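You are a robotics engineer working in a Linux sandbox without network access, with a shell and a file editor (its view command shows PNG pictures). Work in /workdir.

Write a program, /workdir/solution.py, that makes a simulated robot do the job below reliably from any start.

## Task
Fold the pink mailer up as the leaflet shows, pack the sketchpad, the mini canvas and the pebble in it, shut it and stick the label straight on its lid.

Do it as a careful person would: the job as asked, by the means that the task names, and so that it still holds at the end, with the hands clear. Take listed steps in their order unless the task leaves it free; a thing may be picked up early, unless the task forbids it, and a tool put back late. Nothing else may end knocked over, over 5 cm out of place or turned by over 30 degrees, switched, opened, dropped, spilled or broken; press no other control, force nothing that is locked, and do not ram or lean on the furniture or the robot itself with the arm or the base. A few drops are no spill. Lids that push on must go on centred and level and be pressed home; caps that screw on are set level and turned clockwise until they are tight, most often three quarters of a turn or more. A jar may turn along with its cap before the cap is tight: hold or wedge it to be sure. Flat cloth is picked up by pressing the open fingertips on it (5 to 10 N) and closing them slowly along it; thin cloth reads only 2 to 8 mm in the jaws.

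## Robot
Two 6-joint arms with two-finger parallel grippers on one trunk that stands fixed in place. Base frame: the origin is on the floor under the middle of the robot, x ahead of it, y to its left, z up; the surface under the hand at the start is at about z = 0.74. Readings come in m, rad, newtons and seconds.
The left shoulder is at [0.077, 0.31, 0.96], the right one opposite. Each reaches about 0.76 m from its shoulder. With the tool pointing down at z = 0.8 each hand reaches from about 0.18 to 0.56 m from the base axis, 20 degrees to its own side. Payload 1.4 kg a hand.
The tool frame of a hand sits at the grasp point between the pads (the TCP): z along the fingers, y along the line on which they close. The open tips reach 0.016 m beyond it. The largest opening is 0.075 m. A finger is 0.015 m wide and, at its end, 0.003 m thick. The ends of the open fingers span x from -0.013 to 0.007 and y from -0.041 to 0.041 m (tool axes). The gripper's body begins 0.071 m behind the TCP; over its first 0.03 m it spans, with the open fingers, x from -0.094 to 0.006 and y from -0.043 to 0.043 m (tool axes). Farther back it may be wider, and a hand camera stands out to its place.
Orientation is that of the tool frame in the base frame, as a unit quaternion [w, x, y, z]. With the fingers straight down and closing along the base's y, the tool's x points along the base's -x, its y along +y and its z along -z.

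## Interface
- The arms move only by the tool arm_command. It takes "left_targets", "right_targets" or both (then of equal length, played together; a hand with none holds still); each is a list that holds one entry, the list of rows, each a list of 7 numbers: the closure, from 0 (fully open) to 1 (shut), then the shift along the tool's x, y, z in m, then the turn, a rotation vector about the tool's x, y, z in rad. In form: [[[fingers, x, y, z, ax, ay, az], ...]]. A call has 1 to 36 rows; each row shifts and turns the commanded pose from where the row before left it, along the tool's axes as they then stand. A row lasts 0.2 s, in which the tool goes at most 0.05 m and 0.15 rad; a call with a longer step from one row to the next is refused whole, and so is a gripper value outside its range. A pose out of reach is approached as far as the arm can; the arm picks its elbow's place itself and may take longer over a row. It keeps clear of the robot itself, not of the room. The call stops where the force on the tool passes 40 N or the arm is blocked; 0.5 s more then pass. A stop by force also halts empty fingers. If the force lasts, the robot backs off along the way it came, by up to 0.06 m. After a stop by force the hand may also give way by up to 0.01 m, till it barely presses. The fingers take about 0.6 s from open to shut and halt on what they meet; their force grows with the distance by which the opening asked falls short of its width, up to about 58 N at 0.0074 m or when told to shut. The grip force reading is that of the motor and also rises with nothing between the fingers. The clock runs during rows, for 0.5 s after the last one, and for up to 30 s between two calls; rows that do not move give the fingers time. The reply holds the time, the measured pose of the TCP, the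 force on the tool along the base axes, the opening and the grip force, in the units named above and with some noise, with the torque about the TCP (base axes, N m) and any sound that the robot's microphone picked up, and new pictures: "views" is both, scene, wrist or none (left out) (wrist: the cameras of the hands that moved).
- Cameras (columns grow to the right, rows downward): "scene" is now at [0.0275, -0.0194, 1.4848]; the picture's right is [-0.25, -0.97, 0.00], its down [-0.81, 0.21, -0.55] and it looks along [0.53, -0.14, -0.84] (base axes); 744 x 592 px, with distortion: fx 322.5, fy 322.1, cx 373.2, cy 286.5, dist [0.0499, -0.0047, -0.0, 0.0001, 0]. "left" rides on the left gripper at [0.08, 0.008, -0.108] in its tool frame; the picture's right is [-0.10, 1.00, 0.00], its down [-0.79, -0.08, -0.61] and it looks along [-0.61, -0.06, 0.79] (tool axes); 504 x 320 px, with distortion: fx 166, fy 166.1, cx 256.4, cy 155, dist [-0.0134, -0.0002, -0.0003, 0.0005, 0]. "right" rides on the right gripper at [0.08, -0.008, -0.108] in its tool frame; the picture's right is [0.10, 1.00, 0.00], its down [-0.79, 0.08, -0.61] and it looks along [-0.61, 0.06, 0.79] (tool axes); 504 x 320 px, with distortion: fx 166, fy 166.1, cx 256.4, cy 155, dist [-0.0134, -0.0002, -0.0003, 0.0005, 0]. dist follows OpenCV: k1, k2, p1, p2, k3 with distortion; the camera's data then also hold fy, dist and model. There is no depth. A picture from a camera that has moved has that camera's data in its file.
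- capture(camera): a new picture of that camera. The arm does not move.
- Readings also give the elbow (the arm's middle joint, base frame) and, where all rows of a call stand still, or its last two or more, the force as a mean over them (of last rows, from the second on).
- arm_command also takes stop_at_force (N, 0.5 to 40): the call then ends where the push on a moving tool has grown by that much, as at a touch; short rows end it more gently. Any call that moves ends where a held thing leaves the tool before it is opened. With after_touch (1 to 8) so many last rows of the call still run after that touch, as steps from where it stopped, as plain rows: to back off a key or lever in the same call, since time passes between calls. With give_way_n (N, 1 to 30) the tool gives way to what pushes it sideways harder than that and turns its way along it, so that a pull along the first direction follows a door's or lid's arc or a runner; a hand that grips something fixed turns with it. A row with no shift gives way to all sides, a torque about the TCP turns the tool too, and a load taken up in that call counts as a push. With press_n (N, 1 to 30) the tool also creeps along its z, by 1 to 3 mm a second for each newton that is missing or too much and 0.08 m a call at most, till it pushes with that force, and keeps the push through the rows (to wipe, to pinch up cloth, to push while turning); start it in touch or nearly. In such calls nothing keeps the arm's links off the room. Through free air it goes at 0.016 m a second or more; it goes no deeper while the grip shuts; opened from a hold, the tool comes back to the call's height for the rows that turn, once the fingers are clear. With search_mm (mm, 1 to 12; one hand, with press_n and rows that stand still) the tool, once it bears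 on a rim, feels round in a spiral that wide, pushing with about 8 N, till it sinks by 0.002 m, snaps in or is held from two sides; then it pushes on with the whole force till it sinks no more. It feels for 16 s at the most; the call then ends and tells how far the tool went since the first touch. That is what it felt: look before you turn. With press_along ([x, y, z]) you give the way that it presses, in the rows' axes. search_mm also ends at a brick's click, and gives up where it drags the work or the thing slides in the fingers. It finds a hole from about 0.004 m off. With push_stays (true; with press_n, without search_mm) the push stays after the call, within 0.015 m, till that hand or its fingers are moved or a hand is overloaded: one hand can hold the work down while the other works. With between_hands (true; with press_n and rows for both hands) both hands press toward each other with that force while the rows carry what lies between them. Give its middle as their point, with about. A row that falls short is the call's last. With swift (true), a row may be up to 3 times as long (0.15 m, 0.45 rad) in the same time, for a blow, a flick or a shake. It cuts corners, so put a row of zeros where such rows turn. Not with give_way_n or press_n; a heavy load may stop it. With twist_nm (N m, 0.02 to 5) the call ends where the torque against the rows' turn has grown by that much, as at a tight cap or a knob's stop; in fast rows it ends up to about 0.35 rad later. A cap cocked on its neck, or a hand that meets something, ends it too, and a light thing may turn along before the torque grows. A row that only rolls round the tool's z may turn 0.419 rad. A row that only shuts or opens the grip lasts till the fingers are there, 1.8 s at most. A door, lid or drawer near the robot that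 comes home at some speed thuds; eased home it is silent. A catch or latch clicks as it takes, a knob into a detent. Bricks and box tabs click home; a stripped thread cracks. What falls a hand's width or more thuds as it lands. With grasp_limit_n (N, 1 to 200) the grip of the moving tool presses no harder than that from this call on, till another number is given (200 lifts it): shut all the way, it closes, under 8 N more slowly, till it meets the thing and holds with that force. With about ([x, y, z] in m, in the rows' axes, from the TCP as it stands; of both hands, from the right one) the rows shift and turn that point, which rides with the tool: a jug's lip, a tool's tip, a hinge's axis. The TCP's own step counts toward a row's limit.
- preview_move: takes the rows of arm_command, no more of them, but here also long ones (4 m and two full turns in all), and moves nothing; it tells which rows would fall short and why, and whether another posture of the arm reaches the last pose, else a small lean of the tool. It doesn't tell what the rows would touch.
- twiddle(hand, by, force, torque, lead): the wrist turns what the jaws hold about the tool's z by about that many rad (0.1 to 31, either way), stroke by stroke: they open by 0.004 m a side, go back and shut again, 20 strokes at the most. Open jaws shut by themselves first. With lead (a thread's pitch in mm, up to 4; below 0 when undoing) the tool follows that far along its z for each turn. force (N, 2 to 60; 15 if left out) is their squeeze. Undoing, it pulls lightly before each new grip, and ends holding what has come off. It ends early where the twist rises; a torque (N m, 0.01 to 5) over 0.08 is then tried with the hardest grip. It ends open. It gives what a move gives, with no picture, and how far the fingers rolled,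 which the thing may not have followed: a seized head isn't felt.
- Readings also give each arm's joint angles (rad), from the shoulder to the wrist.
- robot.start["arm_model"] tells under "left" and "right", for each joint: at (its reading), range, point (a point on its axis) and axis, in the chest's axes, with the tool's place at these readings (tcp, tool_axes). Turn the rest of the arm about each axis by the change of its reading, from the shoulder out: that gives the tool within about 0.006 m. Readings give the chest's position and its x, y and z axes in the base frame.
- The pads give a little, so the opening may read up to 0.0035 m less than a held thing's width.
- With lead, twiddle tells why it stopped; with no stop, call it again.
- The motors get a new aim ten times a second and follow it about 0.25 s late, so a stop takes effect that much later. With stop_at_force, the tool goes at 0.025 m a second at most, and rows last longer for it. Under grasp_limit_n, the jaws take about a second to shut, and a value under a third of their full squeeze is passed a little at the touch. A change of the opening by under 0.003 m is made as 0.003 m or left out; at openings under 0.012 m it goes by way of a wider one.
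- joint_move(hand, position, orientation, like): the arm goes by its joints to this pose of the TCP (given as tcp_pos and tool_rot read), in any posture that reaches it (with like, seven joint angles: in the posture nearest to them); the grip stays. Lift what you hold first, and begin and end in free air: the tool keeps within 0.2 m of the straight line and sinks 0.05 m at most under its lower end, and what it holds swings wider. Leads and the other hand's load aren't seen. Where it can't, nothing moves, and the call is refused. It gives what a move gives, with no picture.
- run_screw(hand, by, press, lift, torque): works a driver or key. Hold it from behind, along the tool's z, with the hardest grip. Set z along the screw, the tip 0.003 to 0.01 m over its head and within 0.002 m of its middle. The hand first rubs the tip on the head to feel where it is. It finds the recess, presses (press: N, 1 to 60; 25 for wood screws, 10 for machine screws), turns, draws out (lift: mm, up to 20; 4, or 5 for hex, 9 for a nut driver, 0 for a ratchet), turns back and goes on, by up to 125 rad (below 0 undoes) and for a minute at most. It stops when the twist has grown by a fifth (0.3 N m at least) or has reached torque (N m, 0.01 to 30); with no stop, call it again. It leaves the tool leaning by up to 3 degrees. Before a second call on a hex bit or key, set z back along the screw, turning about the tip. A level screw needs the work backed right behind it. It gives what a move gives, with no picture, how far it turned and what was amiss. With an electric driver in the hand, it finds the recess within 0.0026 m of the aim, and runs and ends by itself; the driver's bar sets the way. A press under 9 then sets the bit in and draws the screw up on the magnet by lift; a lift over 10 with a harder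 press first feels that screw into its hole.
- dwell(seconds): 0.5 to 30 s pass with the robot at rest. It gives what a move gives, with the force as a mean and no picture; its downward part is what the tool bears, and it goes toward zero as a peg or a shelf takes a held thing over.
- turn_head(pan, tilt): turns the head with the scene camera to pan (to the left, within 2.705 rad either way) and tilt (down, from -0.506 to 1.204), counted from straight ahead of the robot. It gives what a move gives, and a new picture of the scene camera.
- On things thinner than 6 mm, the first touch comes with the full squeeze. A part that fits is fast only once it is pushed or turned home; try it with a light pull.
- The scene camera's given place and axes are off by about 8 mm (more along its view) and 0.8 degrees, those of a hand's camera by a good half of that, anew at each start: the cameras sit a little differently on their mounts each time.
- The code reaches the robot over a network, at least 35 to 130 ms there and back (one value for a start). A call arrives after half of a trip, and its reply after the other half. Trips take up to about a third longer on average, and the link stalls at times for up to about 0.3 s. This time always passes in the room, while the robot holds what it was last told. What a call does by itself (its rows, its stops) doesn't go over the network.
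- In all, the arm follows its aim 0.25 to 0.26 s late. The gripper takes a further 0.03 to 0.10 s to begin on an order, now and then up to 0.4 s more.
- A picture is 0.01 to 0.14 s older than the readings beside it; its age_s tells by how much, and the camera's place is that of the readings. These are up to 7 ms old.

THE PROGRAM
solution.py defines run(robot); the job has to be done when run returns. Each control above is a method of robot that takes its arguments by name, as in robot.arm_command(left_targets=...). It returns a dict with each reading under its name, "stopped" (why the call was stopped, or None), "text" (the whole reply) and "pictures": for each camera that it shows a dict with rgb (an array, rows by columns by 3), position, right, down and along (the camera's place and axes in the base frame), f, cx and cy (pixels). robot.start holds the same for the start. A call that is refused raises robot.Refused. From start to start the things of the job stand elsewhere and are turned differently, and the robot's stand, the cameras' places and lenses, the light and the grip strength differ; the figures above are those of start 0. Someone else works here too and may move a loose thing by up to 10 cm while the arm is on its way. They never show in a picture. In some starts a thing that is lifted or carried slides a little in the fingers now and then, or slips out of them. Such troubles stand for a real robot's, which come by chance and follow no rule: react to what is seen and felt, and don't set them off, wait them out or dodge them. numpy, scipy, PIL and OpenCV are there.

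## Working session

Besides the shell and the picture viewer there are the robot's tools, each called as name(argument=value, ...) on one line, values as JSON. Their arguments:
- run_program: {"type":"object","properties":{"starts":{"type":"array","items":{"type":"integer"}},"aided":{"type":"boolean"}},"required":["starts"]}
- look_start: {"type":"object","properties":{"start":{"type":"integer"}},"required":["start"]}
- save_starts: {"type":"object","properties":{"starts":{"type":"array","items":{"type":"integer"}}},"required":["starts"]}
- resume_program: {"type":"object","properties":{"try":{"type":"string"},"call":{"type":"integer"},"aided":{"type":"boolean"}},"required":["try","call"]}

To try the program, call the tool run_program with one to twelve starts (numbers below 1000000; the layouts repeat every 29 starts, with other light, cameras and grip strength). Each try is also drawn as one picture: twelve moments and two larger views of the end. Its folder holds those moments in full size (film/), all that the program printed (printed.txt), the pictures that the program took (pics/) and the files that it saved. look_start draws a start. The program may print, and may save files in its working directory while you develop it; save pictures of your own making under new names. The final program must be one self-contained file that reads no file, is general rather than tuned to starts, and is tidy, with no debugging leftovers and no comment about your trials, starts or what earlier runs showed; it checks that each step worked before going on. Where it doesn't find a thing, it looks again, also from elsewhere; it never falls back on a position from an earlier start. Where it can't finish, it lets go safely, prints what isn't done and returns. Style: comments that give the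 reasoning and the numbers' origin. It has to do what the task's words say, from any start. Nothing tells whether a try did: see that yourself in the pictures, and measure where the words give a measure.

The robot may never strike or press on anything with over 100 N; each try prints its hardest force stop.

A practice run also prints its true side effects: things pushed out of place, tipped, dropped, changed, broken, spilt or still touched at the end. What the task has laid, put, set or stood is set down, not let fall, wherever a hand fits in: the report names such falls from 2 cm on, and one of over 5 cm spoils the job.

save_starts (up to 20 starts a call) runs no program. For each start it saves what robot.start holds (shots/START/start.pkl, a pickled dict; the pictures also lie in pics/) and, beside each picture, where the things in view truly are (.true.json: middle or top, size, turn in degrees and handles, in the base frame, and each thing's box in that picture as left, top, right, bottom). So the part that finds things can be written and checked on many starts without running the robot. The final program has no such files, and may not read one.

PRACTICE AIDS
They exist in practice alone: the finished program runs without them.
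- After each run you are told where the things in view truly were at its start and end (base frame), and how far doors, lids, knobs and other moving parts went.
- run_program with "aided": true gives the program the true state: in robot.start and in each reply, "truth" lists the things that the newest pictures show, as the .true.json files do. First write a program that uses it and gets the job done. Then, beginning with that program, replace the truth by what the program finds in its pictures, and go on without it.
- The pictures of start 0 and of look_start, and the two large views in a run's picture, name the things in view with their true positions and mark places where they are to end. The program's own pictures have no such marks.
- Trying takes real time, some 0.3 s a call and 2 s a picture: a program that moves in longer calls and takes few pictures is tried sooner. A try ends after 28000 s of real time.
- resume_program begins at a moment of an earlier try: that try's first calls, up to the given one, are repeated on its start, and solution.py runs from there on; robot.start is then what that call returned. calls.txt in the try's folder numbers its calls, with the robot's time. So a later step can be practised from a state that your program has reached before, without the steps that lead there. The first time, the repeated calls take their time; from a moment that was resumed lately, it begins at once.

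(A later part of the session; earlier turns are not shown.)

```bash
    pickle.dump(dict(name=name,n=G.robot.n,arms=arms,box=vars(G.box),desk=vars(G.desk),extra=extra,tr=G.robot.tr,tries=dict(tries or {}),lost=lost and lost.__name__),_MK); _MK.flush()
    print('== %s | call %d t %.0f real %.0f'%(name,G.robot.n,G.robot.t,time.time()-_T0),f3(G.box.place*[1,1,.001]))
    if STOP_AT and name and STOP_AT in name: raise Stop
Rig.mark=_mark
_Rig_init=Rig.__init__
def _init(G,robot):
    global FAKE
    FAKE=type(robot).__name__=='Fake'
    if STATE:
        pic=dict(rgb=np.zeros((9,9,3)),along=[0,0,1],right=[1,0,0],position=[0,0,0],f=1,cx=1,cy=1)
        robot.start['pictures']=dict(left=pic,right=pic)
        for d in STATE['arms']:
            robot.start.setdefault(d['side']+'_opening',d['opening']); robot.start.setdefault(d['side']+'_joint angles',np.insert(d['q'],2,0))
    _Rig_init(G,Rec(robot)); _G.append(G)
Rig.__init__=_init
def begin(G,tries,lost):
    if STATE:
        for a,d in zip(G.arms,STATE['arms']):
            vars(a).update(d); a.aim=Way(None,TIP,0); vars(a.aim).update(d['aim'])
            if FAKE: G.robot._r.T[a.side]=a.told
            if a.hold: a.let_go=side_release(G,a,*a.hold)
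        vars(G.box).update(STATE['box']); vars(G.desk).update(STATE['desk']); vars(G).update(STATE['extra']); G.robot.tr=dict(STATE['tr'],**({} if FAKE else G.robot.tr))
        G.robot.n=STATE['n']; lost=STATE['lost'] and globals()[STATE['lost']]
    return G,tries,lost
def fake_survey(G):
    if G.desk.outline is not None: return
    t=G.robot.tr; G.box.place=true_place(G); view=View(G.robot.start['pictures']['scene'])
    for n,k in KINDS.items(): G.desk.note(n,pose(spin(t[n]['yaw']),[*t[n]['centre'][:2],TABLE+(LABEL_HEIGHT if n=='label' else BOARD+k.height)]))
    G.desk.board=G.desk.things['label']@pose(p=[0,-.069,0]); chart_table(G,view)
    x0=G.desk.outline[:,0].min(); G.desk.outline=np.float32([[x0,-.9],[x0,G.desk.outline[:,1].max()],[1,G.desk.outline[:,1].max()],[1,-.9]])
    G.desk.put('board',apply(G.desk.board,block(.16,.36,-.076,-.075,step=.015)))
    G.desk.put('leaflet',[(x0+.47,y,TABLE+z) for y in np.arange(-.4,.1,.015) for z in np.arange(0,.3,.04)])
    G.desk.put('clutter',[(x,-.68,TABLE+z) for x in np.arange(.3,.8,.015) for z in (0,.05)])
_run=run
def run(robot):
    import traceback
    try: _run(robot)
    except Stop: pass
    except Exception: print('CRASH',traceback.format_exc()[-900:])
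E
python3 - <<'P'
s=open('src/place.py').read()
s=s.replace('''def hold_side(G, arm, s, pitch):
    """Grips a side wall that is locked, near its front, where the hand is out of the lid's way."""
    def W(Z, gap, **pace):
        return at_side(G.box, s, -.022, pitch)([.0034 + gap / 2, Z], [.0034 - gap / 2, Z], share=.5, **pace)

''','''def on_side(box, s, pitch, Z, gap, **pace):
    """The waypoint astride a locked side wall, which is 9.8 mm thick, near its front, out of the lid's way."""
    return at_side(box, s, -.022, pitch)([.0034 + gap / 2, Z], [.0034 - gap / 2, Z], share=.5, **pace)


def side_release(G, arm, s, pitch):
    W = functools.partial(on_side, G.box, s, pitch)
    return lambda: G.move(arm, W(.04, .0098, grip=0), W(.04, .03), W(.12, .035))


def hold_side(G, arm, s, pitch):
    W = functools.partial(on_side, G.box, s, pitch)
''').replace('''    arm.hold = s, pitch
    arm.let_go = lambda: G.move(arm, W(.04, .0098, grip=0), W(.04, .03), W(.12, .035))
''','''    arm.hold, arm.let_go = (s, pitch), side_release(G, arm, s, pitch)
''').replace('''    if not G.rehearsing and not .004 < arm.opening < .016:
        if not FAKE:  #dev
            raise Trouble('the side wall is not in the jaws')
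''','''    if not G.rehearsing and not .004 < arm.opening < .016 and not FAKE:
        raise Trouble('the side wall is not in the jaws')
''')
open('src/place.py','w').write(s)
P
cat > mk.py <<'E'
#!/usr/bin/env python3
"""mk.py [final] [from=RUN_startS:CALL] [stop=words] [say=0] [exp]"""
import sys,glob,pickle,base64,re,os,py_compile
os.chdir('/workdir'); opt=dict(a.split('=',1) if '=' in a else (a,1) for a in sys.argv[1:])
src=''.join(open('src/%s.py'%f).read() for f in 'kin model motion sight desk place fold pack shut label main'.split() if os.path.exists('src/%s.py'%f))
if 'final' in opt:
    src=''.join(l for l in src.splitlines(True) if not l.rstrip().endswith('#dev')).replace(' and not FAKE','').replace(' or FAKE','')
else:
    if 'exp' in opt: src+=open('exp.py').read()
    src+=open('src/dev.py').read()
    if 'stop' in opt: src+='STOP_AT=%r\n'%opt['stop']
    if opt.get('say')=='0': src+='SAY=False\n'
    if 'from' in opt:
        r,n=opt['from'].split(':'); run=glob.glob('runs/%s*'%r)[0]; f=open(run+'/marks.pkl','rb'); got=None
        while True:
            try: m=pickle.load(f)
            except EOFError: break
            if m['n']==int(n): got=m
        src+='import base64\nSTATE=pickle.loads(base64.b64decode(%r))\n'%base64.b64encode(pickle.dumps(got)).decode()
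        print('resume',run[5:],'call',got['n'],got['name'])
open('solution.py','w').write(src); py_compile.compile('solution.py',doraise=True); print('built',len(src.splitlines()))
E
chmod +x mk.py; mv src/shut.py src_064/shut_old.py; mv src/label.py src_064/label_old.py; rm mk.sh
cat > dry.py <<'E'
"""Kinematics-only stand-in for the robot: checks reach of a program offline. dry.py START -> dry/START/log.txt"""
import sys, pickle, json, os, time
exec(open('/workdir/src/kin.py').read())
def truth(i):
    return list({x['name']:x for c in ['scene','left','right'] for x in json.load(open(f'/workdir/shots/{i}/pics/000_{c}.true.json'))['things']}.values())
class Fake:
    class Refused(Exception): pass
    def __init__(S,i):
        S.start=pickle.load(open(f'/workdir/shots/{i}/start.pkl','rb')); S.start['truth']=truth(i); S.t=0
        S.T={k:linkage(s,np.delete(S.start[k+'_joint angles'],2)).tool for k,s in (('left',-1),('right',1))}; S.g=dict(left=.075,right=.075)
    def reply(S):
        r=dict(S.start,stopped=None,text='',t=S.t,pictures={})
        for k,s in (('left',-1),('right',1)): r[k+'_joint angles']=np.insert(joints(s,S.T[k]),2,0).tolist(); r[k+'_opening']=S.g[k]
        return r
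    def arm_command(S,left_targets=None,right_targets=None,**k):
        for s,rows in (('left',left_targets),('right',right_targets)):
            for row in rows[0] if rows else []:
                assert length(np.array(row[1:4]))<=.05 and length(np.array(row[4:]))<=.15
                S.T[s]=S.T[s]@pose(rot(row[4:]),row[1:4]); S.g[s]=.075*(1-row[0])
        S.t+=.6+.2*len((left_targets or right_targets)[0]); return S.reply()
    def __getattr__(S,n): return lambda **k: S.reply()
if __name__=='__main__':
    i=int(sys.argv[1]); os.makedirs(f'/workdir/dry/{i}',exist_ok=True); os.chdir(f'/workdir/dry/{i}')
    g={}; exec(compile(open('/workdir/solution.py').read(),'solution.py','exec'),g)
    if len(sys.argv)>2:
        import cProfile,pstats; cProfile.run('g["run"](Fake(i))','prof'); pstats.Stats('prof').sort_stats('tottime').print_stats(14)
    else: g['run'](Fake(i))
E
./mk.py && time python3 dry.py 7; grep -v '^ \.' dry/7/log.txt | cut -c1-150
```

```text
built 1923Traceback (most recent call last):
  File "/workdir/dry.py", line 24, in <module>
    g={}; exec(compile(open('/workdir/solution.py').read(),'solution.py','exec'),g)
          ~~~~^^^^^^^^^^^^^^^^^^^^^^^^^^^^^^^^^^^^^^^^^^^^^^^^^^^^^^^^^^^^^^^^^^^^^
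  File "solution.py", line 244, in <module>
    SURFACES = [spread_over(outline, .018) for outline in OUTLINES]
                ~~~~~~~~~~~^^^^^^^^^^^^^^^
  File "solution.py", line 236, in spread_over
    grid = np.mgrid[x0 + step:x1 - step / 2:step, y0 + step:y1 - step / 2:step].reshape(2, -1).T
           ~~~~~~~~^^^^^^^^^^^^^^^^^^^^^^^^^^^^^^^^^^^^^^^^^^^^^^^^^^^^^^^^^^^^
    nn = _nx.indices(size, typ)
    res = empty((N,) + dimensions, dtype=dtype)
ValueError: negative dimensions are not allowed

real	0m0.864s
user	0m0.765s
sys	0m0.124s
grep: dry/7/log.txt: No such file or directory
```

```bash
cd /workdir && ls && wc -l src/*.py && cat mk.py
```

```text
__pycache__
an1.py
an2.py
an3.py
an4.py
avg.npy
cams.pkl
coll.pkl
d.sh
dry
dry.py
exp.py
exp_030.py
exp_051.py
f10.py
f11.py
f2.py
f3.py
f4.py
f5.py
f6.py
f7.py
f8.py
f9.py
feas.py
fits.pkl
gen_prev.py
lab.py
last.py
lg.sh
log.txt
m1.png
m2.png
marks.pkl
mk.py
montage.py
pics
prev.pkl
prev_data.py
rec.pkl
runs
shots
solution.py
src
src_050
src_064
start0
t1.py
t2.py
t3.py
t4.py
t5.py
t6.py
t7.py
t8.py
topview.py
trace.pkl
vis.py
  213 src/desk.py
  108 src/dev.py
  333 src/fold.py
  166 src/kin.py
   66 src/main.py
  128 src/model.py
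  414 src/motion.py
  177 src/place.py
  318 src/sight.py
 1923 total
#!/usr/bin/env python3
"""mk.py [final] [from=RUN_startS:CALL] [stop=words] [say=0] [exp]"""
import sys,glob,pickle,base64,re,os,py_compile
os.chdir('/workdir'); opt=dict(a.split('=',1) if '=' in a else (a,1) for a in sys.argv[1:])
src=''.join(open('src/%s.py'%f).read() for f in 'kin model motion sight desk place fold pack shut label main'.split() if os.path.exists('src/%s.py'%f))
if 'final' in opt:
    src=''.join(l for l in src.splitlines(True) if not l.rstrip().endswith('#dev')).replace(' and not FAKE','').replace(' or FAKE','')
else:
    if 'exp' in opt: src+=open('exp.py').read()
    src+=open('src/dev.py').read()
    if 'stop' in opt: src+='STOP_AT=%r\n'%opt['stop']
    if opt.get('say')=='0': src+='SAY=False\n'
    if 'from' in opt:
        r,n=opt['from'].split(':'); run=glob.glob('runs/%s*'%r)[0]; f=open(run+'/marks.pkl','rb'); got=None
        while True:
            try: m=pickle.load(f)
            except EOFError: break
            if m['n']==int(n): got=m
        src+='import base64\nSTATE=pickle.loads(base64.b64decode(%r))\n'%base64.b64encode(pickle.dumps(got)).decode()
        print('resume',run[5:],'call',got['n'],got['name'])
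open('solution.py','w').write(src); py_compile.compile('solution.py',doraise=True); print('built',len(src.splitlines()))
```

```bash
cd /workdir && cat src/kin.py src/model.py
```

```text
"""Folds the pink mailer, packs it, shuts it and labels it.

Lengths are in m and forces in N. Angles of the task are in degrees, those of joints in rad.

The mailer's frame has its origin under the middle of the base, X along the long side to the right, Y towards the lid
and Z up. s is -1 for its left side and 1 for its right, t is -1 for its front and 1 for its back.

Every step is a function of the rig that can also be rehearsed, that is, gone through on the model alone. That is how
a grip, a lean of the hand or a place for the mailer is chosen: by rehearsing the choices and taking one with room
to spare. Pictures before each touch correct both the mailer's place and the arms' own errors; pictures after it give
the creases' angles, and these decide which step comes next.
"""
import collections
import functools
import itertools
import math
import re

import cv2
import numpy as np
from scipy.spatial import cKDTree
from scipy.spatial.distance import cdist
from scipy.spatial.transform import Rotation


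# ---------------------------------------------------------------------------------------------------------- geometry

UP = np.array([0., 0., 1.])


def sin(degrees):
    return math.sin(math.radians(degrees))


def cos(degrees):
    return math.cos(math.radians(degrees))


def polar(r, degrees):
    return np.array([r * cos(degrees), r * sin(degrees)])


def wrap(degrees, period=360):
    return (degrees + period / 2) % period - period / 2


def length(v):
    return math.sqrt(np.dot(v, v))


def unit(v):
    return np.asarray(v, float) / length(v)


def cross(a, b):
    return np.array([a[1] * b[2] - a[2] * b[1], a[2] * b[0] - a[0] * b[2], a[0] * b[1] - a[1] * b[0]])


def rot(vector):
    return cv2.Rodrigues(np.asarray(vector, float))[0]


def spin(degrees):
    return rot(math.radians(degrees) * UP)


def rotvec(R):
    return Rotation.from_matrix(R).as_rotvec()


def pose(R=None, p=(0, 0, 0)):
    T = np.eye(4)
    if R is not None:
        T[:3, :3] = R
    T[:3, 3] = p
    return T


def inv(T):
    return pose(T[:3, :3].T, -T[:3, :3].T @ T[:3, 3])


def nudge(change):
    """The pose for a shift and a rotation vector."""
    return pose(rot(change[3:6]), change[:3])


def apply(T, points):
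    return np.asarray(points, float) @ T[:3, :3].T + T[:3, 3]


def axes(z, x):
    """The rotation with that z axis whose x axis lies as near to x as it can."""
    z = unit(z)
    x = unit(np.asarray(x, float) - z * np.dot(x, z))
    return np.array([x, cross(z, x), z]).T


def heading_of(T):
    return math.degrees(math.atan2(T[1, 0], T[0, 0]))


def between(A, B, share):
    turn = rotvec(A[:3, :3].T @ B[:3, :3])
    return pose(A[:3, :3] @ rot(share * turn), A[:3, 3] + share * (B[:3, 3] - A[:3, 3]))


def steps(A, B, shift, turn):
    """Into how many steps of at most that shift and that turn (rad) the way from A to B has to be cut."""
    angle = math.acos(max(-1., min(1., ((A[:3, :3] * B[:3, :3]).sum() - 1) / 2)))
    return max(1, math.ceil(length(B[:3, 3] - A[:3, 3]) / shift - 1e-6), math.ceil(angle / turn - 1e-4))


# -------------------------------------------------------------------------------------------------------------- arms

# The links and ranges of the arm_model in robot.start, without the third joint, which is fixed. A slew joint and three
# parallel pitch joints keep the arm in one upright plane, so that its angles for a pose can be had in closed form.
FOOT = np.array([.06, .3, .96])
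SHOULDER, UPPER_ARM, FOREARM, CRANK, WRIST = .02, .264, .245, .06, .074
WRIST_TO_TCP = np.array([.044, 0, .166])
RANGES = np.array([[-2.583, 3.019], [-1.536, 2.06], [.035, 3.054], [-1.536, 1.536], [.035, 3.107], [-2.06, 2.06]])
STRAIGHT_ELBOW = math.atan2(CRANK, FOREARM)

Linkage = collections.namedtuple('Linkage', 'tool points axes')


def linkage(s, q):
    """The tool's pose, and a point and the axis of each joint, of the left (s = -1) or the right arm."""
    out = np.array([math.cos(s * q[0]), math.sin(s * q[0]), 0])
    across = np.array([-out[1], out[0], 0])

    def ahead(pitch):
        return math.sin(pitch) * out + math.cos(pitch) * UP

    foot = FOOT * [1, -s, 1]
    shoulder = foot + SHOULDER * out
    elbow = shoulder + UPPER_ARM * ahead(q[1])
    wrist = elbow + FOREARM * ahead(q[1] + q[2]) - CRANK * ahead(q[1] + q[2] + math.pi / 2)
    along, normal = ahead(q[1] + q[2] + q[3]), ahead(q[1] + q[2] + q[3] + math.pi / 2)
    centre = wrist + WRIST * along
    z = s * math.cos(q[4]) * across + math.sin(q[4]) * along
    x = math.cos(q[5]) * normal + math.sin(s * q[5]) * cross(z, normal)
    R = np.array([x, cross(z, x), z]).T
    return Linkage(pose(R, centre + R @ WRIST_TO_TCP), np.array([foot, shoulder, elbow, wrist, centre, centre]),
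                   np.array([s * UP, across, across, across, s * normal, s * z]))


def joints(s, T):
    """The angles for a pose of the tool, elbow up and wrist unflipped; beyond its reach the arm is straight."""
    x, z = T[:3, 0], T[:3, 2]
    centre = T[:3, 3] - T[:3, :3] @ WRIST_TO_TCP - FOOT * [1, -s, 1]
    slew = math.atan2(centre[1], centre[0])
    out = np.array([math.cos(slew), math.sin(slew), 0])
    pitch = math.atan2(z @ out, z[2]) % (2 * math.pi)
    r, h = centre @ out - SHOULDER - WRIST * math.sin(pitch), centre[2] - WRIST * math.cos(pitch)
    fore = math.hypot(FOREARM, CRANK)
    bend = math.acos(max(-1., min(1., (r * r + h * h - UPPER_ARM ** 2 - fore ** 2) / (2 * UPPER_ARM * fore))))
    lift = math.atan2(r, h) - math.atan2(fore * math.sin(bend), UPPER_ARM + fore * math.cos(bend))
    normal = math.cos(pitch) * out - math.sin(pitch) * UP
    return np.array([s * slew, lift, bend + STRAIGHT_ELBOW, pitch - lift - bend - STRAIGHT_ELBOW,
                     math.acos(s * (z[1] * out[0] - z[0] * out[1])), s * math.atan2(x @ cross(z, normal), x @ normal)])


def jacobian(links, point):
    """How a point of the hand shifts (rows 0 to 2) and the hand turns (rows 3 to 5) with each joint."""
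    return np.vstack([cross(links.axes.T, (point - links.points).T), links.axes.T])


# -------------------------------------------------------------------------------------------------------- the mailer

TABLE = .74
CARD = .003
WALL = {-1: 'front', 1: 'back'}


def ear(t, s):
    return WALL[t] + ' ear', s


def panels():
    """The flat blank in mm, as measured in close pictures of it.

    name: (parent, a point of the crease, the way the panel extends from it, its cut edges as chains of points)
    """
    def mirrored(chain):
        return [(-x, y) for x, y in chain[::-1]]

    def corners(*points):
        return [[p] for p in points]

    front = [(90, -122)] + [(10 * cos(a), -122 + 10 * sin(a)) for a in (0, 30, 60)]
    tuck = [(77.5, 236.6)] + [(57.5 + 20 * cos(a), 275 + 20 * sin(a)) for a in (0, 22.5, 45, 67.5, 90)]
    blank = {'base': (None, (0, 0), (0, 1), corners((93.1, -59), (93.1, 59), (-93.1, 59), (-93.1, -59))),
             'front': ('base', (0, -59), (0, -1), [[(90, -59)], front + [(0, -112)] + mirrored(front), [(-90, -59)]]),
             'back': ('base', (0, 59), (0, 1), corners((90, 59), (90, 121.5), (-90, 121.5), (-90, 59))),
             'lid': ('back', (0, 121.5), (0, 1), corners((82, 121.5), (82, 236.6), (-82, 236.6), (-82, 121.5))),
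             'tuck': ('lid', (0, 236.6), (0, 1), [tuck + mirrored(tuck)])}
    back_ear = [(90, 61), (145.7, 61), (145.7, 104), (122, 120), (90, 120)]
    wing = [(82, 125), (100, 133), (117, 146), (130, 160), (137, 174), (137, 212), (82, 230)]
    for s in (-1, 1):
        for name, parent, x, chains in [
                ('front ear', 'front', 90, [[(x, -y) for x, y in back_ear]]),
                ('back ear', 'back', 90, [back_ear]),
                ('outer', 'base', 93.1, [[(93.1, -60.5), (156.3, -60.5)], [(156.3, 60.5), (93.1, 60.5)]]),
                ('top', ('outer', s), 156.3, corners((156.3, -60.5), (163.1, -56), (163.1, 56), (156.3, 60.5))),
                ('inner', ('top', s), 163.1, [[(163.1, -56), (225.2, -54), (225.2, 54), (163.1, 56)]]),
                ('wing', 'lid', 82, [wing])]:
            blank[name, s] = parent, (s * x, 0), (s, 0), [[(s * px, py) for px, py in chain] for chain in chains]
    return blank


PANELS = panels()
NAMES = list(PANELS)
OUTLINES = [np.vstack(chains) / 1000 for *_, chains in PANELS.values()]
SLOTS = [[(s * x, t * y) for x, y in ((85, 20), (85, 44), (88.5, 44), (88.5, 20), (85, 20))]
         for s in (-1, 1) for t in (-1, 1)]


def inside(points, outline):
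    """Which of the points lie within the polygon (by counting crossings)."""
    a, b = outline, np.roll(outline, 1, axis=0)
    x, y = points[:, :1], points[:, 1:2]
    passes = (a[:, 1] > y) != (b[:, 1] > y)
    return (passes & (x < a[:, 0] + (y - a[:, 1]) * (b[:, 0] - a[:, 0]) / (b[:, 1] - a[:, 1] + 1e-12))).sum(1) % 2 == 1


def around(outline, step):
    """Points along a polygon, at most a step apart."""
    return np.vstack([np.linspace(a, b, 1 + int(length(b - a) / step), endpoint=False)
                      for a, b in zip(outline, np.roll(outline, -1, axis=0))])


def spread_over(outline, step):
    """Points on a polygon's rim and within it, with z = 0."""
    (x0, y0), (x1, y1) = outline.min(axis=0), outline.max(axis=0)
    grid = np.mgrid[x0 + step:x1 - step / 2:step, y0 + step:y1 - step / 2:step].reshape(2, -1).T
    return np.pad(np.vstack([around(outline, step), grid[inside(grid, outline)]]), ((0, 0), (0, 1)))


def rectangle(width, depth):
    return np.array([(1, 1), (-1, 1), (-1, -1), (1, -1)]) * [width / 2, depth / 2]


SURFACES = [spread_over(outline, .018) for outline in OUTLINES]


def panel_poses(angles):
    """The pose of each panel's middle plane in the mailer's frame, for the creases' angles in the order of NAMES."""
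    poses = {}
    for (name, (parent, point, outward, _)), angle in zip(PANELS.items(), angles):
        R = rot(math.radians(angle) * np.array([outward[1], -outward[0], 0.]))
        p = np.array([*point, 0]) / 1000
        poses[name] = poses[parent] @ pose(R, p - R @ p) if parent else pose(p=[0, 0, CARD / 2])
    return np.array(list(poses.values()))


def card_points(angles):
    return np.vstack([apply(T, points) for T, points in zip(panel_poses(angles), SURFACES)])


def on_table(x, y, yaw):
    return pose(spin(yaw), [x, y, TABLE])


def place_of(T):
    return np.array([T[0, 3], T[1, 3], heading_of(T)])


def rest_after(bend):
    """Where a crease springs back to: it is elastic up to 23 degrees and keeps two thirds of what goes beyond."""
    return max(0, .68 * (bend - 23))


class Mailer:
    """What is known of the mailer: its place (x, y, heading of its X) and the angles of its creases."""

    def __init__(self, place):
        self.place, self.angle, self.locked = np.array(place, float), dict.fromkeys(NAMES, 0.), ()
        self.loose, self.guesses = {}, [{}]

    @property
    def frame(self):
        return on_table(*self.place)

    def bend(self, angles):
        self.angle = {**self.angle, **angles}

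    def expect(self, loose, *guesses):
        """Notes which angles the coming move puts in doubt, and how it may leave them: as it should, or otherwise."""
        self.loose, self.guesses = loose, [*guesses, {name: self.angle[name] for name in loose}]

    def points(self, frame=None):
        return apply(self.frame if frame is None else frame, card_points(tuple(self.angle.values())))
```

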